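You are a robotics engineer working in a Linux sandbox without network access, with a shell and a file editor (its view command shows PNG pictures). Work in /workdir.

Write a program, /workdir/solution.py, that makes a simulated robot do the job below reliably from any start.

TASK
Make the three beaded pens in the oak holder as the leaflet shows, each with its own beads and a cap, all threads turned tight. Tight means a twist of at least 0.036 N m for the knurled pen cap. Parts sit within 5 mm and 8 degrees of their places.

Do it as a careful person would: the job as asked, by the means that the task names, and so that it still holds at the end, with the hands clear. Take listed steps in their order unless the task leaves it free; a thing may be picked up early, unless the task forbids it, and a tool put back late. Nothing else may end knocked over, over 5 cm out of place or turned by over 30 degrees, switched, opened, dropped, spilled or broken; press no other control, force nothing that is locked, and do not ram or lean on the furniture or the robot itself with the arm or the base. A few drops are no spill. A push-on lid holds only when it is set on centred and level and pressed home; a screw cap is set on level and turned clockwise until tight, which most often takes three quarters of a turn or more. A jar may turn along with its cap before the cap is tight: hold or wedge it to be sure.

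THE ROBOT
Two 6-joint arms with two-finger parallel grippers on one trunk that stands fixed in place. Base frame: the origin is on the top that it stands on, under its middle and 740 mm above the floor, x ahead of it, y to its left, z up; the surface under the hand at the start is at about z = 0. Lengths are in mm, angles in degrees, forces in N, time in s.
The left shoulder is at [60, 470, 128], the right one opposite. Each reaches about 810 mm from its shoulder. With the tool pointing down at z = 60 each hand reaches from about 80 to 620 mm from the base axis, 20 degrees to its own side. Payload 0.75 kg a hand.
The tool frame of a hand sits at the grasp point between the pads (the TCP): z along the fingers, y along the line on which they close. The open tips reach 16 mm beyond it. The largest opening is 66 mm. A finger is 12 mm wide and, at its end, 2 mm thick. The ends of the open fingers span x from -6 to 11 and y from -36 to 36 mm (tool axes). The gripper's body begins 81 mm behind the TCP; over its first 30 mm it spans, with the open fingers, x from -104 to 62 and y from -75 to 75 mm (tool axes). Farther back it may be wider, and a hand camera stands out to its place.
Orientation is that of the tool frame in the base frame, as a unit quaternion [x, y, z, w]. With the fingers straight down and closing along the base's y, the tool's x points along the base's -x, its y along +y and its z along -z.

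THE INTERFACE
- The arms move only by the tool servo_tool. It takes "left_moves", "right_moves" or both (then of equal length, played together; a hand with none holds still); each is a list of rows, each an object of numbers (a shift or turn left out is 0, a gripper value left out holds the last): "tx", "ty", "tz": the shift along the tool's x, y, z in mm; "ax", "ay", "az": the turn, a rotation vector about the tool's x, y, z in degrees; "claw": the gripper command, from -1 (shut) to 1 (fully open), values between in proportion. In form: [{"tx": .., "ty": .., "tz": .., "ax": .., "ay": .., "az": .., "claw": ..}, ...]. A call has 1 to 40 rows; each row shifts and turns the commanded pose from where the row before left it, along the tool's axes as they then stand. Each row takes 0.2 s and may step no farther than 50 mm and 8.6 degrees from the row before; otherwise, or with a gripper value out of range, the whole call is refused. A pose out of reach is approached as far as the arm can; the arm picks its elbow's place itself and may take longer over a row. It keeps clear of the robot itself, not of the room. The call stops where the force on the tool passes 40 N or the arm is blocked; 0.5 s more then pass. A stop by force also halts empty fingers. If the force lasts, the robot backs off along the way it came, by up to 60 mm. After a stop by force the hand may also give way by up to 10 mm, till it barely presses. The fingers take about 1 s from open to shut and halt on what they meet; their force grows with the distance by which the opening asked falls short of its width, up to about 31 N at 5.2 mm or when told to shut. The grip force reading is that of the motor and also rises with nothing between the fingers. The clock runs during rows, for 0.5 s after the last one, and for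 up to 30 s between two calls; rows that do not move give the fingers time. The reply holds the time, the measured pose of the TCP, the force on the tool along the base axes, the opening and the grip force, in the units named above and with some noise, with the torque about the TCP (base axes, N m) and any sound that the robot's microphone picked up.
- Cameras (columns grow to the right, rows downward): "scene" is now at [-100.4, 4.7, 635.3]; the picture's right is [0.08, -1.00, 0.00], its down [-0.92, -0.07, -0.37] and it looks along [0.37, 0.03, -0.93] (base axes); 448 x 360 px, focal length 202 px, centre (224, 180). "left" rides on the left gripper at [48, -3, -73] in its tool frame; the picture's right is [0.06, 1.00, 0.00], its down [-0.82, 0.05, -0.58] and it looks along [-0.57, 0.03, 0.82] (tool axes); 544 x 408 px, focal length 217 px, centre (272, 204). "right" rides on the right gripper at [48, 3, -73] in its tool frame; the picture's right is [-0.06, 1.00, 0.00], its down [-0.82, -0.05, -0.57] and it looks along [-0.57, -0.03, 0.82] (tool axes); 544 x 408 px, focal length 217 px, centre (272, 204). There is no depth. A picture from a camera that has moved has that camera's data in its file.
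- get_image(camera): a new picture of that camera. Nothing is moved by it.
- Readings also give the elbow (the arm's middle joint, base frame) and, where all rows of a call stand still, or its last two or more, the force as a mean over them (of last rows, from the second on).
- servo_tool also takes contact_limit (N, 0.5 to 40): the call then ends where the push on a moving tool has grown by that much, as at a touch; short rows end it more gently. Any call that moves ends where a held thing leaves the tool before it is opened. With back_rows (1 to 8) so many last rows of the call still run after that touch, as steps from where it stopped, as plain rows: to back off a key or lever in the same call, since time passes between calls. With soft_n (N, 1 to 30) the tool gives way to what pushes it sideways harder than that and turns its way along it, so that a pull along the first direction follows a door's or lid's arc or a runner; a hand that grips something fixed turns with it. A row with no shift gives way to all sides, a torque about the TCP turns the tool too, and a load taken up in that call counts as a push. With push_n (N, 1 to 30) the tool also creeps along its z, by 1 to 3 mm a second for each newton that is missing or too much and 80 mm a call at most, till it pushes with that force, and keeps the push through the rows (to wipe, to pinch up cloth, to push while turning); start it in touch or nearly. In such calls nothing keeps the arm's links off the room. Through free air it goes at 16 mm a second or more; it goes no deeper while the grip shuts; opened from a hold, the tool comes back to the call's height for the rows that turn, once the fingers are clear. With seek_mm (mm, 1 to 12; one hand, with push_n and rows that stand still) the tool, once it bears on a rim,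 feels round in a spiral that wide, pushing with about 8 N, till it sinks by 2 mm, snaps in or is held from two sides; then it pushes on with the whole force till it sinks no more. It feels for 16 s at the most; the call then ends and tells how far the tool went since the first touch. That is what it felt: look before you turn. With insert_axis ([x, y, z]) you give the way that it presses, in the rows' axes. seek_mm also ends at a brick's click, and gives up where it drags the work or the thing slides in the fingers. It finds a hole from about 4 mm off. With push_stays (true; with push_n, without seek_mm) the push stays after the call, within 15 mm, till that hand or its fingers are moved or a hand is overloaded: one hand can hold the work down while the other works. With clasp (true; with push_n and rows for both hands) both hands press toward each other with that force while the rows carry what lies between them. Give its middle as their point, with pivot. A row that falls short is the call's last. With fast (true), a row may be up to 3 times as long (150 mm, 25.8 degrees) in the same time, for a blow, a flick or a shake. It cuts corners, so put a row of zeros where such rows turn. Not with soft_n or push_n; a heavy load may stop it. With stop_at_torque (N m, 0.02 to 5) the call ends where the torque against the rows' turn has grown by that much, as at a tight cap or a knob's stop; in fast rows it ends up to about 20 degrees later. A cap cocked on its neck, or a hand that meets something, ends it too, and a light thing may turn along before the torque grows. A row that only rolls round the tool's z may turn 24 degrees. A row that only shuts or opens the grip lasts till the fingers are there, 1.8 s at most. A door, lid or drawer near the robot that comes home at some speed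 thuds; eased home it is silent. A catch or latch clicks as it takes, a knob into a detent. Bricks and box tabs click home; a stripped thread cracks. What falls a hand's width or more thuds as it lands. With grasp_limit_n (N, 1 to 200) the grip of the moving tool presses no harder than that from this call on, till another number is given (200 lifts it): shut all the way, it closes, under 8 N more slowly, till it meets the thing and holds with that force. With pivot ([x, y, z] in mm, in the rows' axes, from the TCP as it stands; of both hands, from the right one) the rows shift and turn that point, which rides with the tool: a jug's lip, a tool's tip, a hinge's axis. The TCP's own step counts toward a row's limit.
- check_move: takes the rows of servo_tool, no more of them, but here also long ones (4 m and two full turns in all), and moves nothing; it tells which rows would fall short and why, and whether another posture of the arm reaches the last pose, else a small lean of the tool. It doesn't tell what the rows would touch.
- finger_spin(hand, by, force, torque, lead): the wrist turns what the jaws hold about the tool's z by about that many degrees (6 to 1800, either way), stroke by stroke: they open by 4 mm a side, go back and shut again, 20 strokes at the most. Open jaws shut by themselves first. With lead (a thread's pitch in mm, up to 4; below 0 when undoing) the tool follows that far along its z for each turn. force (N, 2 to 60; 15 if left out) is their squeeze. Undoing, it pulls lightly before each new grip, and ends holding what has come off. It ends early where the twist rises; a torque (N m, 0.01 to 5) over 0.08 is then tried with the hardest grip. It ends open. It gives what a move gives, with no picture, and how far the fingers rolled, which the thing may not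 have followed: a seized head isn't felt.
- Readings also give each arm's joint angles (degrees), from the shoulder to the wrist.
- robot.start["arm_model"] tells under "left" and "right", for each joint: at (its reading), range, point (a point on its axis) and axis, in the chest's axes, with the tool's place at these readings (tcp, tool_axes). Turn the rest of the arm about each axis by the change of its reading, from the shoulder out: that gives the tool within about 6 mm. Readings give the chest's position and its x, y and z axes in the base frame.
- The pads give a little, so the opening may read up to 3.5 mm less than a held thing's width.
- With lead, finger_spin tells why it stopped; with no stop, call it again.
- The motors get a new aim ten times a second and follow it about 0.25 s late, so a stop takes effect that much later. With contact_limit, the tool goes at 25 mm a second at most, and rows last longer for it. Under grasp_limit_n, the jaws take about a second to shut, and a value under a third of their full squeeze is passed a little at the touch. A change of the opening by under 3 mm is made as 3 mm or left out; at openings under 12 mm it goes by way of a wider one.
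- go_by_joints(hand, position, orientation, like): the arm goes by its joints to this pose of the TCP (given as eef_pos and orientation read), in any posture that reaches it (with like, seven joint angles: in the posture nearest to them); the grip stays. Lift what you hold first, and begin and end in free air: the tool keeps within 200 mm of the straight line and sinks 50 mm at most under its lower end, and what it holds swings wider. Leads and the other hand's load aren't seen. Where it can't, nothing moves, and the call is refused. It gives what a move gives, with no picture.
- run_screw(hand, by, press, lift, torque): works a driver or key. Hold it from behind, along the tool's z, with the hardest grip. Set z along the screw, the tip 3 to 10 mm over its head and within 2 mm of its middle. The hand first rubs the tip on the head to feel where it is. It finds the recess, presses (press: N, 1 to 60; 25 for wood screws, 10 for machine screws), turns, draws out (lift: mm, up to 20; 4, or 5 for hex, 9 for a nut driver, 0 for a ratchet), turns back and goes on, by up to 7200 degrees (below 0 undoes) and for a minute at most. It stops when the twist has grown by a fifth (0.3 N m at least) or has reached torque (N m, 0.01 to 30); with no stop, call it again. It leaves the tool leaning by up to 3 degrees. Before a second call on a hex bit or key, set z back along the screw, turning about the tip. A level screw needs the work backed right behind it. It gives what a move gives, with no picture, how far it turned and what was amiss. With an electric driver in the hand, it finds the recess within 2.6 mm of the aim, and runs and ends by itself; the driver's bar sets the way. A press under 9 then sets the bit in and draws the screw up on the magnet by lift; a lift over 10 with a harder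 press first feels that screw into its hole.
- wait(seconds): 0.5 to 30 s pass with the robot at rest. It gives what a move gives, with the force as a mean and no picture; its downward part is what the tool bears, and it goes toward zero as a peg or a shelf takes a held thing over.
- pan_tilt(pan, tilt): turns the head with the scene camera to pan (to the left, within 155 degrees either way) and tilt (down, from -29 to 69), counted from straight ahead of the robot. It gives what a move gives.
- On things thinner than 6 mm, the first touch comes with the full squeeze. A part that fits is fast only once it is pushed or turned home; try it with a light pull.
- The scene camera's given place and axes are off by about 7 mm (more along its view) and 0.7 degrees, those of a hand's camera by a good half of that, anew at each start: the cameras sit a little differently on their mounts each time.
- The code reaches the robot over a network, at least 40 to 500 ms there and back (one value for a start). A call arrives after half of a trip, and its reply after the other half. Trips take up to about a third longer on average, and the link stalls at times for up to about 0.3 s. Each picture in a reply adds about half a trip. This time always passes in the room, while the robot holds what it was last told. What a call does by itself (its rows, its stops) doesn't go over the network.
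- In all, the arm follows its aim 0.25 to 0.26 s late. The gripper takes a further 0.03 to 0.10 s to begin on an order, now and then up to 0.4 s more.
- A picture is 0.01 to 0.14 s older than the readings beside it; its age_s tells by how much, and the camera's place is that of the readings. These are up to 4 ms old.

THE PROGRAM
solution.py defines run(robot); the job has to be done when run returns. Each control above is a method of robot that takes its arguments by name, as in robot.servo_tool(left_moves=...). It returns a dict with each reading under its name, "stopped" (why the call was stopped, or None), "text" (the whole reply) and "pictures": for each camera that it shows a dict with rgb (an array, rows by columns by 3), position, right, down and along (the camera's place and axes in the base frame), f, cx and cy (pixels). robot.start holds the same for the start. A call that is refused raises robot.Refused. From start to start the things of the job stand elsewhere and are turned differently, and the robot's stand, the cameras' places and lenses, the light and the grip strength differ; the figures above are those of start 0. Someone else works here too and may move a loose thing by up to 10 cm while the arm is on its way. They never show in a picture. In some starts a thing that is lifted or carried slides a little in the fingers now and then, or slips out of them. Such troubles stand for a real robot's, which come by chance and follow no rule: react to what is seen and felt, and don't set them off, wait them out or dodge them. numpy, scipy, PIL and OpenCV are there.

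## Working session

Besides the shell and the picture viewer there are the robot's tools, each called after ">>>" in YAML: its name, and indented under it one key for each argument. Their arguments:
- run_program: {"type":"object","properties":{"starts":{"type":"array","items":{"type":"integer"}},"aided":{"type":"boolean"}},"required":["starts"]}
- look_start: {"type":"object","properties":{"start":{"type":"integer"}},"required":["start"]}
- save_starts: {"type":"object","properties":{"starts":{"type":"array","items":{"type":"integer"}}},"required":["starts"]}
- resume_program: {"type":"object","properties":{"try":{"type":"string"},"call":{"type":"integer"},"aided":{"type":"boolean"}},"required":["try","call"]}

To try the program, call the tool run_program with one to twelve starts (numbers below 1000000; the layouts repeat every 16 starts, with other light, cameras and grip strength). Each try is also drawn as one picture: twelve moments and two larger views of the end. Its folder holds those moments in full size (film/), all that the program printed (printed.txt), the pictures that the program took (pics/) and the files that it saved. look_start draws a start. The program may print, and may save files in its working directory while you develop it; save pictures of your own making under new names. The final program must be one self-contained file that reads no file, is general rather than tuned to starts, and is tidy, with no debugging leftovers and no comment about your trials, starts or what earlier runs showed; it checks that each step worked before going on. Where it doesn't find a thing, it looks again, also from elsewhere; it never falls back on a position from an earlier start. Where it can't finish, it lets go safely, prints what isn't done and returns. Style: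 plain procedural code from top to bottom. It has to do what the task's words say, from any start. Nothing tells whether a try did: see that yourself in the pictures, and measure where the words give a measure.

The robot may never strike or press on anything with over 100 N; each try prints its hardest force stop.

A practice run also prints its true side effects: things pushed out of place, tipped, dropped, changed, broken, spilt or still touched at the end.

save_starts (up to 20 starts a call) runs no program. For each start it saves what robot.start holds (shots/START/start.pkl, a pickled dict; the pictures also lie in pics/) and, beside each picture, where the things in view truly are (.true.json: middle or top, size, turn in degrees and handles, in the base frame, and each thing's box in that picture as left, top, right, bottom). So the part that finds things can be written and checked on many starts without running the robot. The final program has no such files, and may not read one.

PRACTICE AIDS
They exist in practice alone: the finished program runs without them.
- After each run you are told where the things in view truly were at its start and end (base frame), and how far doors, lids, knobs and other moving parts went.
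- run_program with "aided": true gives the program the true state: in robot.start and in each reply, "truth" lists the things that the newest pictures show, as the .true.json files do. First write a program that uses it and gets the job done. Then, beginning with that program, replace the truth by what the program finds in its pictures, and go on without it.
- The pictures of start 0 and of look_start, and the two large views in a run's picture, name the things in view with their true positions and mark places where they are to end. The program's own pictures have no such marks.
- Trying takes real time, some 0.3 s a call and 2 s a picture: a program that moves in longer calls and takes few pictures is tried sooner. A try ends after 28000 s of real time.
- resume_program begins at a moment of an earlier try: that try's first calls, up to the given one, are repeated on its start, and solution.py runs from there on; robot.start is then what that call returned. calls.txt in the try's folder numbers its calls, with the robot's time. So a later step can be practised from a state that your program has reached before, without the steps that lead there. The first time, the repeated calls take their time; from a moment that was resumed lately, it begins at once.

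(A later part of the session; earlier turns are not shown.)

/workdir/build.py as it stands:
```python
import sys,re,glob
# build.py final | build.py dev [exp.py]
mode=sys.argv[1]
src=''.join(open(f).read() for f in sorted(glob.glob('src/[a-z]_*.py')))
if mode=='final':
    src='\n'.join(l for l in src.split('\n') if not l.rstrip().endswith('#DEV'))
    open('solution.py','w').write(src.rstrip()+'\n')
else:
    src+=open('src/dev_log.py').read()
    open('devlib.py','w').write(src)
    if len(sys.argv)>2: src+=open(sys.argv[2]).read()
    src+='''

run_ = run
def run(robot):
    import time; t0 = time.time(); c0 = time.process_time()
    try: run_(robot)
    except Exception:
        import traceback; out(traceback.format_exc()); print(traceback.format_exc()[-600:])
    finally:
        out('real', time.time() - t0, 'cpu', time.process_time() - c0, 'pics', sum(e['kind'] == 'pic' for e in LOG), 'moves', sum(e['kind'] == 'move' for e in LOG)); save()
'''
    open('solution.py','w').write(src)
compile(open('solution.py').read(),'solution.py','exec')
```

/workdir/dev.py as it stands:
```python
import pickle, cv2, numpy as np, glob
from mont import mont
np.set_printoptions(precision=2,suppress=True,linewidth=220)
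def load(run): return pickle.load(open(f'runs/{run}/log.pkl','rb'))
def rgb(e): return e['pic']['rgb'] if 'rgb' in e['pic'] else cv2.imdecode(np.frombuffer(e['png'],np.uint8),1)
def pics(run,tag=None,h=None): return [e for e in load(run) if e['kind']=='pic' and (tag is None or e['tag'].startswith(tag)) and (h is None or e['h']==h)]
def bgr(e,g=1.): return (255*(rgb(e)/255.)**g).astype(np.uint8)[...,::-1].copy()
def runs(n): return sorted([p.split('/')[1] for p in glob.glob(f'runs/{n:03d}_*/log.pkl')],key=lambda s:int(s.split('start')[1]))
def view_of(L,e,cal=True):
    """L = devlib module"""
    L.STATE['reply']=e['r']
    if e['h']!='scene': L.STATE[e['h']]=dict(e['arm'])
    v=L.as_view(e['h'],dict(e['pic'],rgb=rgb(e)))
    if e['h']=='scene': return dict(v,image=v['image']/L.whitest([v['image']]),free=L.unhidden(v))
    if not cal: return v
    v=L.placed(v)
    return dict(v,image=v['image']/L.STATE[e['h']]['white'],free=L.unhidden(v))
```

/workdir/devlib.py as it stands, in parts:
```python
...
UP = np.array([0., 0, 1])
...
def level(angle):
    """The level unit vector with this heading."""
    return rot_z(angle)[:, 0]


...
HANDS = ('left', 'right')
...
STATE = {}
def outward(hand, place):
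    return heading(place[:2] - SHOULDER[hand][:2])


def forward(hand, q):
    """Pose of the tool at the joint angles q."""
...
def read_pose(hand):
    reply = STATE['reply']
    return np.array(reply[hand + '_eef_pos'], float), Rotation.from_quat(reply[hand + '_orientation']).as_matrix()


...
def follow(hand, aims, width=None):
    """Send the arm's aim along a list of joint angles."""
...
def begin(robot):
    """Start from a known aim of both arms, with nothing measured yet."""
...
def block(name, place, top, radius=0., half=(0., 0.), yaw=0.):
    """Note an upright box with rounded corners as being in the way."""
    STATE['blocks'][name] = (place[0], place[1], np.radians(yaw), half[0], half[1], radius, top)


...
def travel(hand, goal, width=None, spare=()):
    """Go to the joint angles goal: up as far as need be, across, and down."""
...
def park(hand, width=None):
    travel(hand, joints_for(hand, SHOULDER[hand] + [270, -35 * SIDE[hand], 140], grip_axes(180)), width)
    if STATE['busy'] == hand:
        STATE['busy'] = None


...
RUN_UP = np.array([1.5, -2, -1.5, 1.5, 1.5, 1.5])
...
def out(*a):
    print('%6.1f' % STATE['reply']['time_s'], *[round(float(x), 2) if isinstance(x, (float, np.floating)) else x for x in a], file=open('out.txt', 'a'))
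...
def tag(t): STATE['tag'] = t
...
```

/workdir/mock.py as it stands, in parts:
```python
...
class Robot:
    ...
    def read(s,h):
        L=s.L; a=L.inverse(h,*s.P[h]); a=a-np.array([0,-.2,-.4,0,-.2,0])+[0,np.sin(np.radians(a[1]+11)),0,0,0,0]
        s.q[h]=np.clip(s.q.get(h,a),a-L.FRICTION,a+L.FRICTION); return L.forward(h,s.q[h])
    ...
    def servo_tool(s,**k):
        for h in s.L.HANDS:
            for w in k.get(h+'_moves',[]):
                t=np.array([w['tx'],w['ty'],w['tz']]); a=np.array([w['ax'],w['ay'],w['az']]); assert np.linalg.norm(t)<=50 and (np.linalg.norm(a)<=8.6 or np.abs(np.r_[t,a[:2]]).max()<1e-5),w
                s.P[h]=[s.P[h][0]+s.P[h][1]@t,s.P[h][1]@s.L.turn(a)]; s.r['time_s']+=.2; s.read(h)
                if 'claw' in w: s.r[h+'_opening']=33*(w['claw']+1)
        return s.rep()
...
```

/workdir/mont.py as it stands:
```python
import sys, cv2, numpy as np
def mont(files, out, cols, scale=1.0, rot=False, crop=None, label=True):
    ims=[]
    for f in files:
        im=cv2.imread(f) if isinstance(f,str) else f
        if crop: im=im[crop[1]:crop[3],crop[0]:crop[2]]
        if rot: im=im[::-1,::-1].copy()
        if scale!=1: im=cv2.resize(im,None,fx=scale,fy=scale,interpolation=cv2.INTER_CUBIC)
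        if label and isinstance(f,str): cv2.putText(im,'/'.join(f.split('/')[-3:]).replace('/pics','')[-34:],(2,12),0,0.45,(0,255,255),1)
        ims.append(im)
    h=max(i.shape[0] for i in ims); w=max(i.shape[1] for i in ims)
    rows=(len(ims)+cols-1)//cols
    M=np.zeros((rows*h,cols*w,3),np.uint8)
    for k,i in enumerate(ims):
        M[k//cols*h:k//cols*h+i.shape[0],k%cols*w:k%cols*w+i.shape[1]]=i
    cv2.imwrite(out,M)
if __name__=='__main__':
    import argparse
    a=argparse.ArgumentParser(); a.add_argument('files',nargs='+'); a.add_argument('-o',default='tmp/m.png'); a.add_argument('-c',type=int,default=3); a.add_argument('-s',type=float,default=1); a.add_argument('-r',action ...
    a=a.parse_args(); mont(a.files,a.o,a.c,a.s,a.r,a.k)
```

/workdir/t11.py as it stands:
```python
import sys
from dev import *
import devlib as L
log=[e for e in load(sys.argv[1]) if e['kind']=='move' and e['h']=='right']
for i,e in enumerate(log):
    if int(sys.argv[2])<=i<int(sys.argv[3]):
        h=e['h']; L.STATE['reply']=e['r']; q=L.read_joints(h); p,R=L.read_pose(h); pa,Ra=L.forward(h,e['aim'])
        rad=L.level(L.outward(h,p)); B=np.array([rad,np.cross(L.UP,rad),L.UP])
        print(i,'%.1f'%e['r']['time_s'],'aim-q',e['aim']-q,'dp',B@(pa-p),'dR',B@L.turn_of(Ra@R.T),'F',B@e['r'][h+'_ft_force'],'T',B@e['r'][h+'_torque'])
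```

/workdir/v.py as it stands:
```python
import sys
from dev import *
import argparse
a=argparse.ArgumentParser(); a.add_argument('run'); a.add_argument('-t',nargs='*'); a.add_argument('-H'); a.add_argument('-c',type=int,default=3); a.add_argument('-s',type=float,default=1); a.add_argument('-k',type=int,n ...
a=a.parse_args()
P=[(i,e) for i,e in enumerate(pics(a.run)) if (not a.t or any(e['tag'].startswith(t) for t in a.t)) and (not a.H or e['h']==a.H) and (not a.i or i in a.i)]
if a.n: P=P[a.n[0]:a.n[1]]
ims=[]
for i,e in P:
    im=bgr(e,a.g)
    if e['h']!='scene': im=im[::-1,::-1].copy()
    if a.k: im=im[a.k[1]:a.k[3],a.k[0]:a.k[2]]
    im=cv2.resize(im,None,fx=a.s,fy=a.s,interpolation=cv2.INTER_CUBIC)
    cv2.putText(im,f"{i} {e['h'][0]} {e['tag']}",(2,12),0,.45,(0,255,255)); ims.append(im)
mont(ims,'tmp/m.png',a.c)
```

```bash
cd /workdir; python t11.py 027_start13 2 30;  python t11.py 027_start13 71 83
```

```text
2 16.8 aim-q [-0.29 -1.08  0.6   0.07 -0.88 -0.47] dp [ 0.11 -3.18  8.83] dR [-0.24 -1.44 -0.17] F [-1.2   0.09  2.8 ] T [0.13 0.15 0.  ]
3 20.5 aim-q [-0.13 -0.18 -1.08 -0.27  0.19 -0.2 ] dp [ 1.64 -2.38  8.53] dR [-0.48 -1.1   0.07] F [-4.24  1.41  1.4 ] T [ 0.15  0.09 -0.04]
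4 24.3 aim-q [-0.27 -0.55  0.1   0.04 -0.25 -0.26] dp [-0.13 -2.86  5.63] dR [-0.14 -0.76 -0.13] F [2.4  0.32 4.1 ] T [0.14 0.12 0.  ]
5 26.3 aim-q [ 0.02 -0.35 -0.54 -0.09 -0.02 -0.01] dp [ 0.86 -0.2   7.23] dR [-0.19 -0.89  0.01] F [-2.28  1.15  2.9 ] T [ 0.11 -0.05 -0.11]
6 28.2 aim-q [-0.14 -0.28 -0.92 -0.13  0.38  0.31] dp [ 0.58 -1.81  8.43] dR [-0.1  -0.73 -0.29] F [2.88 0.19 4.3 ] T [ 0.15  0.17 -0.02]
7 30.3 aim-q [ 0.08 -0.81  0.2  -0.27 -0.21  0.24] dp [-0.82  0.01  7.33] dR [-0.24 -0.71 -0.23] F [ 1.98 -0.11  5.  ] T [ 0.12  0.13 -0.04]
8 32.2 aim-q [-0.03 -0.3  -0.62 -0.23  0.14  0.08] dp [ 0.61 -1.03  6.83] dR [-0.28 -0.74 -0.08] F [2.53 0.81 5.  ] T [ 0.17  0.13 -0.06]
9 35.6 aim-q [-0.2  -0.43 -0.73 -0.07  0.28  0.04] dp [ 0.3  -2.27  8.93] dR [-0.15 -0.87 -0.15] F [-2.18  0.22  2.2 ] T [ 0.02 -0.09 -0.03]
10 40.7 aim-q [-0.08 -0.43 -0.9  -0.14  0.3   0.21] dp [ 0.65 -1.25 10.03] dR [-0.17 -0.98 -0.17] F [5.19 0.47 3.5 ] T [ 0.12  0.13 -0.01]
11 45.8 aim-q [-0.21 -0.11 -0.83  0.04  0.27  0.15] dp [ 0.96 -2.15  6.33] dR [ 0.02 -0.64 -0.24] F [2.49 0.53 4.4 ] T [ 0.13  0.14 -0.05]
12 49.2 aim-q [-0.05 -0.43 -0.15  0.02 -0.09  0.1 ] dp [ 0.1  -0.54  5.73] dR [-0.01 -0.63 -0.16] F [2.44 0.11 4.8 ] T [ 0.06  0.16 -0.05]
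13 52.5 aim-q [-0.31 -0.17 -0.94  0.1   0.28 -0.09] dp [ 1.13 -3.03  7.83] dR [-0.05 -0.88 -0.13] F [ 2.13 -0.64  4.5 ] T [0.09 0.04 0.  ]
14 55.9 aim-q [-0.09 -0.4  -1.03 -0.08  0.06 -0.01] dp [ 1.77 -1.39 10.93] dR [-0.23 -1.36 -0.08] F [-9.71  2.62 -1.7 ] T [ 0.07  0.13 -0.05]
15 59.3 aim-q [-0.02 -0.31 -1.29 -0.16  0.3   0.23] dp [ 1.71 -0.81 11.23] dR [-0.21 -1.23 -0.13] F [-6.56  1.63 -1.  ] T [ 0.13 -0.09 -0.11]
16 61.9 aim-q [-0.19 -0.16 -0.92 -0.06  0.2   0.03] dp [ 1.3  -2.26  7.43] dR [-0.15 -0.87 -0.15] F [ 1.65 -0.5   3.1 ] T [ 0.15  0.15 -0.02]
17 66.3 aim-q [ 0.21 -0.79  0.09 -0.18 -0.4   0.25] dp [0.07 1.46 8.13] dR [-0.16 -0.98 -0.17] F [ 2.56 -0.04  5.  ] T [ 0.14  0.15 -0.06]
18 70.7 aim-q [-0.01 -0.69 -0.12 -0.07 -0.19 -0.09] dp [ 0.04 -0.46  8.33] dR [-0.21 -1.   -0.01] F [ 2.12 -0.13  4.5 ] T [ 0.16  0.11 -0.03]
19 73.3 aim-q [ 0.09 -0.93  0.78  0.04 -0.77 -0.04] dp [-0.5   0.9   5.83] dR [-0.04 -0.88 -0.13] F [0.5  0.01 3.5 ] T [ 0.13  0.15 -0.01]
20 75.8 aim-q [-0.2   0.04 -0.88  0.23  0.12 -0.24] dp [ 1.76 -1.54  5.53] dR [ 0.04 -0.81  0.07] F [2.4  0.33 3.2 ] T [ 0.14  0.1  -0.03]
21 78.4 aim-q [-0.06 -0.19 -0.4   0.16 -0.33  0.04] dp [ 1.76 -0.39  5.33] dR [ 0.1  -0.9  -0.18] F [3.07 0.6  4.4 ] T [ 0.15  0.15 -0.04]
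22 81.0 aim-q [-0.26 -0.78  0.51  0.47 -0.6  -0.72] dp [-0.16 -1.5   6.23] dR [ 0.08 -1.07  0.21] F [3.51 1.18 4.4 ] T [ 0.13  0.15 -0.04]
23 85.3 aim-q [-0.18 -0.11 -1.06  0.15  0.39  0.07] dp [ 1.13 -1.38  7.83] dR [ 0.08 -0.79 -0.08] F [4.02 0.19 4.5 ] T [ 0.11  0.14 -0.03]
24 91.4 aim-q [ 0.07 -0.64 -0.33 -0.01 -0.54  0.04] dp [1.71 0.33 9.73] dR [-0.13 -1.46 -0.15] F [-10.24   1.3   -2.5 ] T [ 0.01  0.16 -0.08]
25 97.3 aim-q [-0.07 -0.98  0.37  0.4  -0.42 -0.01] dp [-0.63  0.41  9.03] dR [ 0.3  -1.04 -0.15] F [-10.13   2.14  -1.1 ] T [ 0.08 -0.07 -0.02]
26 101.4 aim-q [-0.14 -0.74 -0.4   0.18 -0.09 -0.08] dp [ 0.39 -1.07 10.83] dR [ 0.01 -1.26 -0.08] F [-14.32   2.85  -2.4 ] T [ 0.09 -0.12 -0.1 ]
27 105.6 aim-q [-0.01 -0.45 -0.4  -0.15  0.02  0.31] dp [ 0.31 -0.63  7.33] dR [-0.1  -0.73 -0.29] F [3.86 0.07 4.5 ] T [ 0.11  0.16 -0.04]
28 109.8 aim-q [-0.1  -0.89  0.13  0.05 -0.13 -0.01] dp [-0.93 -0.83  8.83] dR [-0.04 -0.88 -0.13] F [ 4.49 -0.58  4.1 ] T [ 0.04  0.17 -0.01]
29 113.9 aim-q [ 0.03 -1.23  1.08 -0.09 -0.77  0.08] dp [-1.54 -0.04  6.93] dR [-0.11 -0.84 -0.31] F [0.97 0.87 2.7 ] T [ 0.14  0.17 -0.05]
71 295.2 aim-q [ 0.22 -1.79  0.34  0.3  -0.33  0.62] dp [-1.69  3.39 17.73] dR [ 0.4  -1.62 -0.39] F [-15.22   1.93  -5.3 ] T [ 0.03 -0.12  0.06]
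72 296.2 aim-q [ 0.23 -1.83  0.43  0.41 -0.39  0.61] dp [-1.74  3.78 17.64] dR [ 0.5  -1.63 -0.37] F [-11.14   0.93  -4.2 ] T [ 0.03 -0.13  0.05]
73 297.2 aim-q [ 0.23 -1.88  0.54  0.51 -0.45  0.59] dp [-1.86  4.11 17.66] dR [ 0.6  -1.64 -0.36] F [-11.53   1.26  -3.5 ] T [ 0.03 -0.13  0.04]
74 298.1 aim-q [ 0.19 -1.85  0.53  0.78 -0.42  0.37] dp [-1.83  4.56 17.67] dR [ 0.77 -1.69 -0.17] F [-10.57   1.5   -2.7 ] T [ 0.06 -0.11  0.09]
75 299.1 aim-q [ 0.27 -1.92  0.45  0.11  0.09  0.56] dp [-3.46  3.58 17.58] dR [ 0.2  -1.24 -0.16] F [12.51 -1.41  4.  ] T [-0.06  0.17 -0.05]
76 300.1 aim-q [ 0.26 -1.95  0.36  0.23  0.06  0.57] dp [-3.16  3.86 18.7 ] dR [ 0.31 -1.39 -0.17] F [14.42 -0.93  4.6 ] T [ 0.01  0.15 -0.01]
77 301.1 aim-q [ 0.27 -1.93  0.31  0.32  0.08  0.58] dp [-3.07  4.23 18.82] dR [ 0.41 -1.4  -0.16] F [ 6.26 -1.2   1.5 ] T [-0.02  0.06 -0.01]
78 302.1 aim-q [ 0.26 -1.91  0.27  0.42  0.1   0.58] dp [-2.99  4.46 18.93] dR [ 0.51 -1.41 -0.15] F [ 3.92 -1.13  1.5 ] T [-0.    0.04 -0.02]
79 303.0 aim-q [ 0.26 -1.91  0.27  0.52  0.1   0.58] dp [-2.97  4.77 19.05] dR [ 0.61 -1.42 -0.14] F [ 5.22 -1.    1.1 ] T [-0.04  0.02 -0.01]
80 304.0 aim-q [ 0.23 -1.83  0.15  0.63  0.19  0.49] dp [-2.85  4.79 19.07] dR [ 0.67 -1.43 -0.05] F [ 3.07 -0.52 -0.8 ] T [-0.11 -0.11 -0.01]
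81 304.9 aim-q [ 0.23 -1.83  0.15  0.73  0.19  0.49] dp [-2.83  5.1  19.18] dR [ 0.77 -1.44 -0.04] F [ 3.65 -0.45  0.2 ] T [-0.1  -0.12  0.  ]
82 305.9 aim-q [ 0.23 -1.83  0.15  0.83  0.19  0.49] dp [-2.81  5.41 19.3 ] dR [ 0.87 -1.45 -0.03] F [ 3.65 -0.45  0.5 ] T [-0.11 -0.11 -0.03]
```

```bash
cd /workdir; cat > exp.py <<'EOF'


def run(robot):
    begin(robot); tag('cal')
    block('the unknown', [300, 0], 150, 900)
    for hand in HANDS:
        park(hand, 66)
    hand = 'right'
    aim = np.array([46.2, 37.1, 45.5, 20, 72, 135.7])
    travel(hand, aim)
    follow(hand, [aim + RUN_UP * t for t in [.5, 1, 1, .65, .3, 0]])
    p0, R0 = read_pose(hand); rad = level(outward(hand, p0)); B = np.array([rad, np.cross(UP, rad), UP])
    A = forward(hand, aim)[1]
    def call(name, steps, **k):
        rows = [dict(zip(('tx', 'ty', 'tz'), map(float, A.T @ B.T @ np.array(s, float)))) if not isinstance(s, dict) else s for s in steps]
        STATE['reply'] = r = robot.servo_tool(right_moves=rows, **k)
        out(name, B @ (read_pose(hand)[0] - p0), 'F', B @ r['right_ft_force'], r['stopped'])
    for k in range(6): call('zero', [[0, 0, 0]])
    for k in range(6): call('roll', [dict(az=10.), dict(az=-10.)])
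    for s in (1, 1.8, 2.3, 3, 5):
        for k in range(6): call('updown %s' % s, [[0, 0, s], [0, 0, -s]])
    for k in range(6): call('updown 5x1', [[0, 0, 1]] * 5 + [[0, 0, -1]] * 5)
    for k in range(6): call('updown 5 fast', [[0, 0, 5], [0, 0, -5]], fast=True)
    for k in range(6): call('updown 5 contact', [[0, 0, 5], [0, 0, -5]], contact_limit=40.)
    for k in range(6): call('updown 5 soft', [[0, 0, 5], [0, 0, -5]], soft_n=30.)
    for k in range(16): call('up .45', [[0, 0, .45]])
    for k in range(8): call('up 1.5', [[0, 0, 1.5]])
    for k in range(8): call('up 4', [[0, 0, 4]])
    for k in range(24): call('down 1.5', [[0, 0, -1.5]])
EOF
python build.py dev exp.py
```

```text
(no output)
```

>>> run_program:
  starts: [13]
  aided: true

```text
start 13: the program ran to its end; ended at 159 s after 128 calls; force stops 0; side effects: none; picture: runs/028_start13/film.png
truly, at the start (base frame, mm): oak pen holder middle [383.0, 60.0, 23.0], turned -36.0 degrees; pink pen blank middle [405.0, 220.0, 82.0], turned -90.0 degrees; purple round bead middle [448.0, -83.0, 9.0], turned 18.0 degrees; teal pen blank middle [405.0, 340.0, 82.0], turned -90.0 degrees; yellow cube bead middle [338.0, -107.0, 8.0], turned -7.0 degrees; black round bead middle [364.0, -262.0, 16.0], turned -118.0 degrees; purple pen blank middle [405.0, 280.0, 82.0], turned -90.0 degrees; green faceted bead middle [235.0, -360.0, 8.0], turned -153.0 degrees; pink round bead middle [397.0, -375.0, 8.0], turned -81.0 degrees; knurled pen cap middle [250.0, 290.0, 16.0], turned -71.0 degrees; brown round bead middle [345.0, -202.0, 16.0], turned -90.0 degrees; bead board middle [345.0, -230.0, 7.0], turned -90.0 degrees; brown round bead middle [275.0, -257.0, 16.0], turned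 -90.0 degrees; brown round bead middle [415.0, -257.0, 16.0], turned -90.0 degrees; pen blank board middle [345.0, 280.0, 23.0], turned -90.0 degrees; beaded pen leaflet middle [612.0, 29.0, 133.0], turned -87.0 degrees
truly, at the end (base frame, mm): oak pen holder middle [383.0, 60.0, 23.0], turned -36.0 degrees; pink pen blank middle [405.0, 220.0, 82.0], turned -90.0 degrees; purple round bead middle [448.0, -83.0, 9.0], turned 18.0 degrees; teal pen blank middle [405.0, 340.0, 82.0], turned -90.0 degrees; yellow cube bead middle [338.0, -107.0, 8.0], turned -7.0 degrees; black round bead middle [364.0, -262.0, 16.0], turned -118.0 degrees; purple pen blank middle [405.0, 280.0, 82.0], turned -90.0 degrees; blue cube bead middle [461.0, -275.0, 16.0], turned 140.0 degrees; knurled pen cap middle [220.0, 204.0, 16.0], turned 123.0 degrees; knurled pen cap middle [250.0, 290.0, 16.0], turned -71.0 degrees; beaded pen leaflet middle [612.0, 29.0, 133.0], turned -87.0 degrees; yellow tie-dyed t-shirt middle [306.0, 571.0, 34.0], its own corners (two of the hem, then the upper outer ends) [[385.0, 579.0, 2.0], [314.0, 568.0, 1.0], [257.0, 669.0, 1.0], [360.0, 495.0, 1.0]], the middle of its top edge [218.0, 595.0, 8.0], 20% lying open; brown round bead middle [345.0, -202.0, 16.0], turned -90.0 degrees; pen blank board middle [345.0, 280.0, 23.0], turned -90.0 degrees; bead board middle [345.0, -230.0, 7.0], turned -90.0 degrees; brown round bead middle [415.0, -257.0, 16.0], turned -90.0 degrees
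```

```bash
cd /workdir; cut -c8-100 runs/028_start13/out.txt | sed 's/None//'
```

```text
zero [-0.02 -0.14 -0.3 ] F [-2.63  1.13  1.7 ] 
zero [-0.02 -0.14 -0.5 ] F [-1.77  0.66  1.2 ] 
zero [-0.1 -0.2 -0.8] F [-2.57  0.55  2.3 ] 
zero [-0.1 -0.2 -1. ] F [-2.55  0.69  1.8 ] 
zero [-0.12 -0.34 -1.2 ] F [-2.09  0.92  1.  ] 
zero [-0.12 -0.34 -1.3 ] F [-3.41  0.66  1.1 ] 
roll [-0.85 -0.53 -3.4 ] F [-8.8   1.44 -1.2 ] 
roll [ 0.47 -0.77 -3.  ] F [5.72 0.1  3.  ] 
roll [-0.59 -0.71 -6.1 ] F [-7.74  1.38 -1.7 ] 
roll [-0.17 -0.76 -5.9 ] F [-2.35  0.59  0.  ] 
roll [-0.15 -0.62 -6.4 ] F [ 5.47 -0.72  1.9 ] 
roll [ 0.33 -1.26 -6.4 ] F [ 3.92 -0.02  2.6 ] 
updown 1 [-0.37 -1.16 -6.8 ] F [-7.21  1.02 -1.9 ] 
updown 1 [-0.49 -1.01 -6.9 ] F [1.84 0.4  1.2 ] 
updown 1 [-0.83 -0.89 -7.  ] F [-5.17  1.32 -1.3 ] 
updown 1 [-0.77 -0.97 -6.9 ] F [-6.29  0.97 -1.9 ] 
updown 1 [-0.43 -1.08 -6.8 ] F [ 1.6  -0.28  1.5 ] 
updown 1 [-0.43 -1.08 -6.8 ] F [4.94 0.13 2.5 ] 
updown 1.8 [-0.79 -1.11 -7.  ] F [-6.44  1.99 -2.4 ] 
updown 1.8 [-0.73 -1.19 -6.9 ] F [-11.19   2.76  -4.6 ] 
updown 1.8 [-0.   -1.64 -7.7 ] F [11.27 -1.06  3.7 ] 
updown 1.8 [-0.14 -1.62 -7.8 ] F [-1.14  1.65 -0.5 ] 
updown 1.8 [-0.22 -1.68 -7.8 ] F [ 8.21 -0.51  3.  ] 
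updown 1.8 [-0.58 -1.71 -8.  ] F [-3.53  1.32 -2.5 ] 
updown 2.3 [-0.38 -1.8  -7.5 ] F [ 5.52 -0.3   2.5 ] 
updown 2.3 [-1.14 -1.63 -7.6 ] F [-7.05  1.14 -1.6 ] 
updown 2.3 [-1.08 -1.71 -7.5 ] F [-7.59  0.86 -2.2 ] 
updown 2.3 [-0.44 -1.72 -7.3 ] F [3.14 0.01 1.7 ] 
updown 2.3 [-0.58 -1.71 -7.3 ] F [ 4.29 -0.49  2.3 ] 
updown 2.3 [-0.52 -1.79 -7.3 ] F [ 7.89 -0.75  3.5 ] 
updown 3 [-0.46 -1.87 -7.3 ] F [ 5.01 -0.95  2.7 ] 
updown 3 [-0.6  -1.85 -7.4 ] F [0.68 0.27 1.6 ] 
updown 3 [-0.86 -1.67 -5.8 ] F [-17.39   2.29  -5.4 ] 
updown 3 [ 0.08 -1.58 -4.  ] F [ 1.55 -1.2   2.8 ] 
updown 3 [-0.28 -1.6  -4.2 ] F [-6.08  0.37 -0.3 ] 
updown 3 [-0.66 -1.77 -4.9 ] F [-17.48   2.09  -5.4 ] 
updown 5 [ 1.72 -2.08 -2.2 ] F [ 4.13 -0.61  4.5 ] 
updown 5 [ 0.4  -1.84 -3.1 ] F [-9.83  1.15 -1.5 ] 
updown 5 [ 1.4  -1.82 -0.7 ] F [3.   0.03 3.5 ] 
updown 5 [ 1.02 -1.99 -2.8 ] F [ 9.35 -0.52  3.7 ] 
updown 5 [ 0.39 -2.48 -8.4 ] F [12.91 -1.06  4.8 ] 
updown 5 [ 0.05 -2.36 -8.6 ] F [3.96 0.26 1.5 ] 
updown 5x1 [ 0.41 -2.34 -9.2 ] F [15.73 -2.43  4.6 ] 
updown 5x1 [ 0.61 -2.43 -8.  ] F [12.66 -1.88  3.6 ] 
updown 5x1 [ 0.19 -2.38 -8.2 ] F [ 1.92 -0.04  0.4 ] 
updown 5x1 [ 0.53 -2.49 -8.2 ] F [13.17 -0.74  4.3 ] 
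updown 5x1 [ 0.81 -2.53 -6.4 ] F [10.6  -1.32  4.4 ] 
updown 5x1 [ 0.03 -2.5  -7.4 ] F [ 4.98 -0.09  1.8 ] 
updown 5 fast [ 0.45 -2.56 -7.1 ] F [12.03 -0.73  4.6 ] 
updown 5 fast [ 0.17 -2.52 -7.3 ] F [ 3.82 -0.22  1.1 ] 
updown 5 fast [ 0.39 -2.48 -5.1 ] F [ 9.45 -0.82  2.8 ] 
updown 5 fast [ 0.15 -2.66 -7.7 ] F [13.49 -0.49  4.3 ] 
updown 5 fast [-0.27 -2.6  -8.1 ] F [ 5.95 -0.85  2.1 ] 
updown 5 fast [ -0.57  -2.71 -11.  ] F [16.7  -1.56  4.9 ] 
updown 5 contact [ -0.75  -2.47 -10.2 ] F [11.   -1.52  3.5 ] 
updown 5 contact [-0.21 -2.68 -8.9 ] F [11.09 -0.82  3.1 ] 
updown 5 contact [ -0.27  -2.6  -10.5 ] F [15.89 -1.17  4.8 ] 
updown 5 contact [ -1.27  -2.61 -10.  ] F [-0.66  0.37 -0.9 ] 
updown 5 contact [ 0.13 -2.8  -8.8 ] F [13.63 -1.01  4.  ] 
updown 5 contact [ -0.53  -2.93 -10.2 ] F [15.5  -1.47  4.4 ] 
updown 5 soft [ -1.01  -2.79 -10.  ] F [ 5.17 -0.82  1.6 ] 
updown 5 soft [-0.27 -2.6  -8.5 ] F [13.48 -1.63  3.7 ] 
updown 5 soft [-0.13 -2.62 -8.5 ] F [12.22 -1.47  3.6 ] 
updown 5 soft [-0.47 -3.01 -7.8 ] F [ 7.67 -0.8   2.6 ] 
updown 5 soft [-0.55 -3.07 -7.9 ] F [11.17 -1.26  4.7 ] 
updown 5 soft [-0.45 -2.87 -8.6 ] F [13.67 -1.23  4.3 ] 
up .45 [-0.45 -2.87 -8.8 ] F [ 6.88 -0.26  2.  ] 
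up .45 [-0.45 -2.87 -8.8 ] F [12.57 -0.94  2.4 ] 
up .45 [-0.59 -2.85 -8.8 ] F [12.08 -1.45  2.4 ] 
up .45 [-0.87 -2.81 -8.9 ] F [ 7.11 -0.72  0.9 ] 
up .45 [-0.87 -2.81 -8.8 ] F [ 7.33 -0.68  0.9 ] 
up .45 [-1.15 -2.77 -8.8 ] F [ 5.83 -1.2   1.2 ] 
up .45 [-1.43 -2.74 -8.8 ] F [ 2.56 -0.05  0.  ] 
up .45 [-1.43 -2.74 -8.7 ] F [ 2.7  -0.07 -1.1 ] 
up .45 [-1.37 -2.82 -8.5 ] F [ 2.76  0.35 -0.6 ] 
up .45 [-2.69 -2.57 -9.  ] F [-6.38  1.41 -4.  ] 
up .45 [-2.69 -2.57 -8.7 ] F [-6.09  0.87 -4.5 ] 
up .45 [-2.49 -2.67 -8.4 ] F [-7.09  0.86 -3.7 ] 
up .45 [-2.63 -2.65 -8.2 ] F [-8.11  1.21 -3.4 ] 
up .45 [-2.77 -2.63 -7.  ] F [-10.8    0.28  -5.5 ] 
up .45 [-2.71 -2.71 -6.7 ] F [-9.78  1.57 -5.  ] 
up .45 [-2.71 -2.71 -6.5 ] F [-7.18 -0.34 -4.7 ] 
up 1.5 [-2.89 -2.47 -2.9 ] F [-10.57   0.46  -4.9 ] 
up 1.5 [-2.75 -2.49 -0.7 ] F [-11.58   1.95  -5.4 ] 
up 1.5 [-2.89 -2.47  3.9 ] F [-16.05   0.54  -5.7 ] 
up 1.5 [-2.91 -2.61  6.1 ] F [-15.9    1.67  -5.4 ] 
up 1.5 [-3.03 -2.45  7.5 ] F [-17.17   2.33  -7.  ] 
up 1.5 [-2.75 -2.49 11.1 ] F [-18.97   2.21  -6.2 ] 
up 1.5 [-2.63 -2.65 12.6 ] F [-16.06   2.04  -5.4 ] 
up 1.5 [-2.55 -2.59 14.4 ] F [-19.44   1.35  -6.3 ] 
up 4 [-2.99 -2.67 18.  ] F [-19.54   1.65  -6.3 ] 
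up 4 [-2.47 -3.03 23.2 ] F [-19.73   2.38  -6.4 ] 
up 4 [-2.29 -2.77 28.1 ] F [-20.07   2.5   -6.  ] 
up 4 [-2.15 -2.78 32.1 ] F [-20.06   2.    -6.8 ] 
up 4 [-2.45 -2.89 35.  ] F [-19.89   2.26  -7.6 ] 
up 4 [-2.63 -2.65 39.9 ] F [-19.47   2.21  -7.2 ] 
up 4 [-2.69 -3.07 44.2 ] F [-19.99   2.56  -7.7 ] 
up 4 [-1.75 -2.98 47.2 ] F [-20.15   2.44  -7.  ] 
down 1.5 [ 0.23 -3.1  42.3 ] F [12.02 -1.37  5.6 ] 
down 1.5 [ 0.36 -3.26 40.3 ] F [14.96 -1.76  6.2 ] 
down 1.5 [ 0.98 -3.41 33.4 ] F [20.83 -2.17  6.8 ] 
down 1.5 [ 1.48 -3.4  32.5 ] F [ 5.9  -0.14  0.6 ] 
down 1.5 [ 2.22 -3.72 30.5 ] F [21.42 -1.97  7.  ] 
down 1.5 [ 1.92 -3.32 27.3 ] F [24.61 -2.17  6.6 ] 
down 1.5 [ 1.44 -3.68 26.1 ] F [23.85 -2.5   6.2 ] 
down 1.5 [ 0.88 -3.61 24.5 ] F [23.7  -1.98  6.5 ] 
down 1.5 [ 0.74 -3.59 24.2 ] F [14.84 -1.6   3.3 ] 
down 1.5 [ 1.12 -3.93 21.  ] F [23.85 -2.5   6.2 ] 
down 1.5 [ 1.6  -4.06 19.3 ] F [24.03 -2.74  5.6 ] 
down 1.5 [ 1.67 -4.14 17.  ] F [24.3  -3.41  5.8 ] 
down 1.5 [ 0.95 -4.19 15.9 ] F [24.13 -2.54  5.1 ] 
down 1.5 [ 1.09 -4.21 14.9 ] F [23.85 -3.    5.  ] 
down 1.5 [ 0.32 -4.04 12.7 ] F [23.63 -3.04  5.9 ] 
down 1.5 [ 0.81 -4.17 10.9 ] F [23.5  -1.38  5.8 ] 
down 1.5 [ 0.56 -3.85  9.2 ] F [23.85 -3.    6.  ] 
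down 1.5 [ 0.1  -4.08  8.1 ] F [14.95 -0.76  2.4 ] 
down 1.5 [ 0.24 -4.1   8.4 ] F [14.94 -1.9   1.8 ] 
down 1.5 [ 0.18 -4.02  4.5 ] F [23.18 -2.13  5.3 ] 
down 1.5 [ 0.39 -4.12  2.8 ] F [23.67 -2.76  5.9 ] 
down 1.5 [-0.41 -4.22  0.8 ] F [21.39 -2.25  5.3 ] 
down 1.5 [-0.13 -4.26  1.  ] F [19.86 -1.9   4.  ] 
down 1.5 [ 0.12 -3.94  0.2 ] F [20.9  -1.61  4.3 ] 
real 43.47 cpu 0.23 pics 0 moves 4
```

```bash
cd /workdir; python - <<'EOF'
s=open('exp.py').read()
s=s[:s.index("    for k in range(6): call('zero'")]
s+='''    call('settle', [[0, 0, -2]]); call('settle', [[0, 0, 3]])
    for s, n in ((.2, 1), (.2, 6), (.45, 1), (.45, 4), (.7, 1), (.95, 1)):
        for k in range(6): call('updown %s x %d' % (s, n), [[0, 0, s]] * n + [[0, 0, -s]] * n)
    for s, n in ((.2, 6), (.45, 4), (.7, 1), (.95, 1), (1.4, 1)):
        for k in range(6): call('one way %s x %d' % (s, n), [[0, 0, s * (-1) ** k]] * n)
    for s, n in ((.1, 1), (.3, 1), (.6, 1), (1.2, 1), (.1, 10)):
        for k in range(6): call('roll %s x %d' % (s, n), [dict(az=s * (-1) ** k)] * n)
    for k in range(4): call('claw', [dict(claw=.5 * (-1) ** k)] * 4)
'''
open('exp.py','w').write(s)
EOF
python build.py dev exp.py
```

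```text
(no output)
```

>>> run_program:
  starts: [13]
  aided: true

```text
start 13: the program ran to its end; ended at 168 s after 108 calls; force stops 0; side effects: none; picture: runs/029_start13/film.png
truly, at the start (base frame, mm): oak pen holder middle [383.0, 60.0, 23.0], turned -36.0 degrees; pink pen blank middle [405.0, 220.0, 82.0], turned -90.0 degrees; purple round bead middle [448.0, -83.0, 9.0], turned 18.0 degrees; teal pen blank middle [405.0, 340.0, 82.0], turned -90.0 degrees; yellow cube bead middle [338.0, -107.0, 8.0], turned -7.0 degrees; black round bead middle [364.0, -262.0, 16.0], turned -118.0 degrees; purple pen blank middle [405.0, 280.0, 82.0], turned -90.0 degrees; green faceted bead middle [235.0, -360.0, 8.0], turned -153.0 degrees; pink round bead middle [397.0, -375.0, 8.0], turned -81.0 degrees; knurled pen cap middle [250.0, 290.0, 16.0], turned -71.0 degrees; brown round bead middle [345.0, -202.0, 16.0], turned -90.0 degrees; bead board middle [345.0, -230.0, 7.0], turned -90.0 degrees; brown round bead middle [275.0, -257.0, 16.0], turned -90.0 degrees; brown round bead middle [415.0, -257.0, 16.0], turned -90.0 degrees; pen blank board middle [345.0, 280.0, 23.0], turned -90.0 degrees; beaded pen leaflet middle [612.0, 29.0, 133.0], turned -87.0 degrees
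truly, at the end (base frame, mm): oak pen holder middle [383.0, 60.0, 23.0], turned -36.0 degrees; pink pen blank middle [405.0, 220.0, 82.0], turned -90.0 degrees; purple round bead middle [448.0, -83.0, 9.0], turned 18.0 degrees; teal pen blank middle [405.0, 340.0, 82.0], turned -90.0 degrees; yellow cube bead middle [338.0, -107.0, 8.0], turned -7.0 degrees; black round bead middle [364.0, -262.0, 16.0], turned -118.0 degrees; purple pen blank middle [405.0, 280.0, 82.0], turned -90.0 degrees; blue cube bead middle [461.0, -275.0, 16.0], turned 140.0 degrees; knurled pen cap middle [220.0, 204.0, 16.0], turned 123.0 degrees; knurled pen cap middle [250.0, 290.0, 16.0], turned -71.0 degrees; beaded pen leaflet middle [612.0, 29.0, 133.0], turned -87.0 degrees; yellow tie-dyed t-shirt middle [306.0, 571.0, 34.0], its own corners (two of the hem, then the upper outer ends) [[385.0, 579.0, 2.0], [314.0, 568.0, 1.0], [257.0, 669.0, 1.0], [360.0, 495.0, 1.0]], the middle of its top edge [218.0, 595.0, 8.0], 20% lying open; pen blank board middle [345.0, 280.0, 23.0], turned -90.0 degrees; bead board middle [345.0, -230.0, 7.0], turned -90.0 degrees; brown round bead middle [415.0, -257.0, 16.0], turned -90.0 degrees
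```

```bash
cd /workdir; python - <<'EOF'
import re,collections
D=collections.OrderedDict()
for l in open('runs/029_start13/out.txt'):
    m=re.match(r'\s*[\d.]+ (.*?) \[(.*?)\] F \[(.*?)\]',l)
    if m: D.setdefault(m[1],[]).append((float(m[2].split()[0]),float(m[3].split()[0])))
for k,v in D.items(): print(k.ljust(20),[a for a,b in v],[round(b) for a,b in v])
EOF
```

```text
settle               [0.28, -0.36] [8, -19]
updown 0.2 x 1       [-0.29, -0.45, -0.37, 0.37, 0.35, 0.27] [-3, -11, -19, 5, 4, 3]
updown 0.2 x 6       [0.01, 0.12, -0.0, -0.5, -0.04, 0.14] [-6, -2, 4, 0, 2, 7]
updown 0.45 x 1      [-0.08, -0.08, -0.01, -0.09, -0.03, -0.03] [-4, -4, -4, -4, -3, -2]
updown 0.45 x 4      [0.03, -0.61, -0.75, -0.09, -0.03, -0.93] [11, -1, 2, 5, 11, -7]
updown 0.7 x 1       [-0.31, 0.07, 0.13, 0.21, -0.22, -0.29] [-1, 7, 11, 4, 13, -2]
updown 0.95 x 1      [-0.99, -0.65, -0.93, -0.83, -0.3, -0.3] [-14, -2, -6, -10, -16, -6]
one way 0.2 x 6      [-0.58, -0.16, -1.47, -0.41, -0.83, 0.13] [-5, 10, -6, 1, -15, 8]
one way 0.45 x 4     [-0.41, 0.07, -0.01, 0.13, -0.85, -1.05] [-3, 6, 2, 12, -2, -8]
one way 0.7 x 1      [-0.94, -0.87, -0.66, -0.06, -0.06, 0.08] [-15, -10, -8, 8, 8, 5]
one way 0.95 x 1     [0.02, -0.12, -0.54, -0.12, -0.12, 0.02] [13, -1, -6, 8, 3, 10]
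one way 1.4 x 1      [-0.04, -0.6, -1.22, -1.22, -1.15, -1.15] [12, 15, -3, -8, 3, -4]
roll 0.1 x 1         [-1.08, -1.08, -0.88, -0.88, -0.82, -0.64] [-4, -4, 0, 0, -1, 5]
roll 0.3 x 1         [-0.68, -0.68, -0.68, -0.62, -0.62, -0.76] [-4, -4, -3, -3, -3, -9]
roll 0.6 x 1         [-0.62, -1.19, -0.79, 0.13, -1.33, -1.05] [-4, -10, -3, 5, -10, -4]
roll 1.2 x 1         [-0.28, -0.14, -0.01, -0.84, -0.84, -0.7] [-2, 7, 5, 0, -4, -2]
roll 0.1 x 10        [0.12, 0.16, -0.3, -1.44, 0.5, 0.28] [-1, -2, 2, -15, 10, 11]
claw                 [0.1, -0.64, -0.02, -1.04] [0, -3, 8, -5]
```

```bash
cd /workdir
ls runs; for r in runs/01[3-9]_*; do python - <<EOF
from dev import *
import collections
try: print('$r', collections.Counter((e['h'],e['tag'][:14]) for e in pics('$r'[5:])).most_common(12))
except Exception as x: print('$r',x)
EOF
done
```

```text
002_start1
003_start0
004_start0
004_start14
004_start9
005_start0
005_start11
005_start14
006_start9
007_start9
008_start0
008_start9
009_start0
010_start0
011_start0
012_start0
013_start0
014_start0
015_start0
016_start0
017_start0
018_start0
019_start1
019_start14
019_start4
019_start9
020_start12
020_start8
021_start1
021_start13
021_start15
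021_start3
021_start5
021_start6
021_start7
022_start0
023_start0
024_start0
025_start0
026_start0
026_start13
027_start0
027_start13
028_start13
029_start13
runs/013_start0 [(('right', 'side'), 5), (('left', 'cap'), 5), (('left', 'survey'), 2), (('left', 'in'), 2), (('scene', ''), 1), (('left', 'held'), 1), (('left', 'over'), 1)]
runs/014_start0 [(('right', 'spin'), 10), (('right', 'hard'), 3), (('right', 'start'), 1)]
runs/015_start0 [(('right', 'spin'), 8), (('right', 'over'), 5), (('right', 'dip'), 5), (('right', 'hard'), 3)]
runs/016_start0 [Errno 2] No such file or directory: 'runs/016_start0/log.pkl'
runs/017_start0 [(('right', 'f 0.10'), 5), (('right', 'dip'), 1), (('right', 'first'), 1), (('right', 'f 0.15'), 1), (('right', 'f 0.20'), 1), (('right', 'f 0.30'), 1), (('right', 'f 0.50'), 1)]
runs/018_start0 [(('right', 'fine'), 22), (('right', 'coarse'), 4), (('right', 'dip'), 1), (('right', 'first'), 1)]
runs/019_start1 [(('scene', 'cal'), 1)]
runs/019_start14 [(('scene', 'cal'), 1)]
runs/019_start4 [(('scene', 'cal'), 1)]
runs/019_start9 [(('scene', 'cal'), 1)]
```

```bash
cd /workdir; python v.py 013_start0 -t side cap over held -c 3 -s .8 -g .8; cp tmp/m.png tmp/m1.png; cut -c1-160 runs/018_start0/out.txt | head -50
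```

```text
 219.9 settle 7 [-0.15 -3.15  8.77] [ 0.18 -0.01  0.25]
 221.7 dip [([225.0, -22.0, 148.0], 123.0, 0)] [([225.0, -23.0, 74.0], -171.0, 0)] [225.08 -24.13 156.9 ] -0.01 0.05 31.2 12.9 lag -0.21
 228.2 first [([225.0, -26.0, 148.0], -26.0, 1)] [([225.0, -24.0, 74.0], -171.0, 1)] [223.29 -23.84 156.46] 0.09 -0.03 30.7 12.9 lag -0.67
 244.7 coarse [([225.0, -23.0, 147.0], 35.0, 1)] [([225.0, -23.0, 74.0], -171.0, 1)] [224.29 -23.14 156.56] 0.13 0.04 30.6 12.9 lag -0.90
 261.1 coarse [([225.0, -24.0, 147.0], 95.0, 1)] [([225.0, -23.0, 74.0], -172.0, 1)] [224.49 -23.34 156.17] 0.09 0.0 31.2 13.1 lag -1.28
 277.7 coarse [([225.0, -24.0, 146.0], 155.0, 1)] [([225.0, -23.0, 74.0], -173.0, 1)] [224.69 -23.54 155.46] 0.07 0.03 31.2 12.9 lag -0.98
 286.5 coarse [([225.0, -24.0, 146.0], 149.0, 1)] [([225.0, -23.0, 74.0], -173.0, 1)] [224.29 -23.94 155.76] 0.1 -0.07 30.9 12.9 lag -1.26
 291.6 [144.0] [-173.0] [-175.0] [223.99 -23.74 155.96] [0.11 0.11 0.1  0.09] [-0.08 -0.06 -0.06 -0.05] 12.9 9.2 lag -1.27
 296.9 [139.0] [-173.0] [-175.0] [224.08 -24.44 155.66] [0.14 0.14 0.11 0.11] [-0.03  0.01  0.02  0.04] 12.9 9.2 lag -0.97
 302.1 [134.0] [-173.0] [-175.0] [223.88 -24.04 155.75] [0.16 0.13 0.15 0.14] [ 0.   -0.03 -0.01 -0.03] 12.9 9.2 lag -0.87
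 307.4 [129.0] [-174.0] [-175.0] [223.79 -23.94 155.66] [0.17 0.15 0.12 0.14] [-0.03 -0.02 -0.02 -0.02] 12.9 9.2 lag -1.07
 312.7 [124.0] [-174.0] [-175.0] [223.88 -24.34 155.36] [0.14 0.15 0.09 0.1 ] [-0.07  0.04  0.02  0.01] 12.9 9.7 lag -1.07
 318.0 [119.0] [-174.0] [-175.0] [223.59 -23.74 155.56] [0.17 0.17 0.2  0.15] [-0.03 -0.03 -0.06 -0.02] 12.9 9.7 lag -1.07
 323.2 [115.0] [-178.0] [-175.0] [223.68 -24.03 155.45] [0.19 0.17 0.16 0.18] [-0.12 -0.05 -0.05 -0.02] 12.9 9.7 lag -1.07
 328.4 [112.0] [178.0] [-175.0] [223.59 -23.03 156.14] [0.23 0.23 0.24 0.17] [-0.1  -0.1  -0.13 -0.12] 12.9 9.7 lag -1.27
 333.8 [108.0] [174.0] [-175.0] [223.78 -24.04 155.96] [0.17 0.14 0.14 0.11] [-0.04  0.    0.   -0.02] 12.9 9.4 lag -1.27
 339.1 [103.0] [169.0] [-175.0] [223.69 -23.94 155.75] [0.17 0.16 0.11 0.13] [-0.19 -0.11  0.01  0.02] 12.9 9.4 lag -0.97
 344.3 [98.0] [164.0] [-175.0] [223.59 -23.94 155.65] [0.15 0.19 0.17 0.13] [-0.17 -0.05 -0.02 -0.08] 12.9 9.7 lag -1.07
 349.8 [93.0] [160.0] [-175.0] [223.89 -23.34 155.66] [0.1  0.09 0.11 0.1 ] [ 0.   -0.02 -0.06 -0.07] 12.9 9.7 lag -1.07
 355.3 [86.0] [152.0] [-175.0] [223.79 -23.94 155.36] [0.18 0.18 0.18 0.11] [-0.12 -0.01  0.03  0.02] 12.9 9.2 lag -1.07
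 360.9 [78.0] [144.0] [-175.0] [224.19 -23.83 155.35] [0.2  0.22 0.19 0.18] [-0.09 -0.06 -0.08 -0.11] 13.1 9.7 lag -1.27
 366.3 [71.0] [137.0] [-175.0] [223.69 -23.54 155.75] [0.17 0.11 0.14 0.17] [-0.07  0.   -0.04  0.  ] 13.1 9.2 lag -1.27
 371.8 [63.0] [129.0] [-175.0] [223.79 -23.83 155.25] [0.19 0.18 0.16 0.15] [-0.09 -0.01 -0.06 -0.06] 13.1 9.7 lag -1.07
 377.2 [56.0] [122.0] [-175.0] [223.69 -23.43 155.64] [0.28 0.26 0.21 0.18] [-0.1  -0.04 -0.08 -0.1 ] 13.1 9.7 lag -1.37
 382.6 [48.0] [114.0] [-175.0] [223.99 -23.53 155.25] [0.25 0.16 0.2  0.19] [-0.26 -0.13 -0.12 -0.06] 13.1 9.7 lag -0.97
 388.2 [40.0] [107.0] [-175.0] [224.29 -23.33 155.36] [0.22 0.23 0.17 0.23] [-0.12 -0.14 -0.16 -0.13] 13.1 9.7 lag -1.17
 393.7 [33.0] [99.0] [-175.0] [224.09 -23.13 155.55] [0.16 0.16 0.1  0.11] [-0.05 -0.09 -0.08 -0.09] 13.1 9.2 lag -1.17
 399.1 [25.0] [91.0] [-175.0] [224.39 -23.43 155.46] [0.22 0.23 0.21 0.19] [-0.17 -0.11 -0.16 -0.1 ] 13.1 9.7 lag -0.87
 404.5 [17.0] [83.0] [-175.0] [224.39 -23.03 155.55] [0.23 0.2  0.17 0.17] [-0.22 -0.11 -0.07 -0.06] 13.1 9.2 lag -1.07
```

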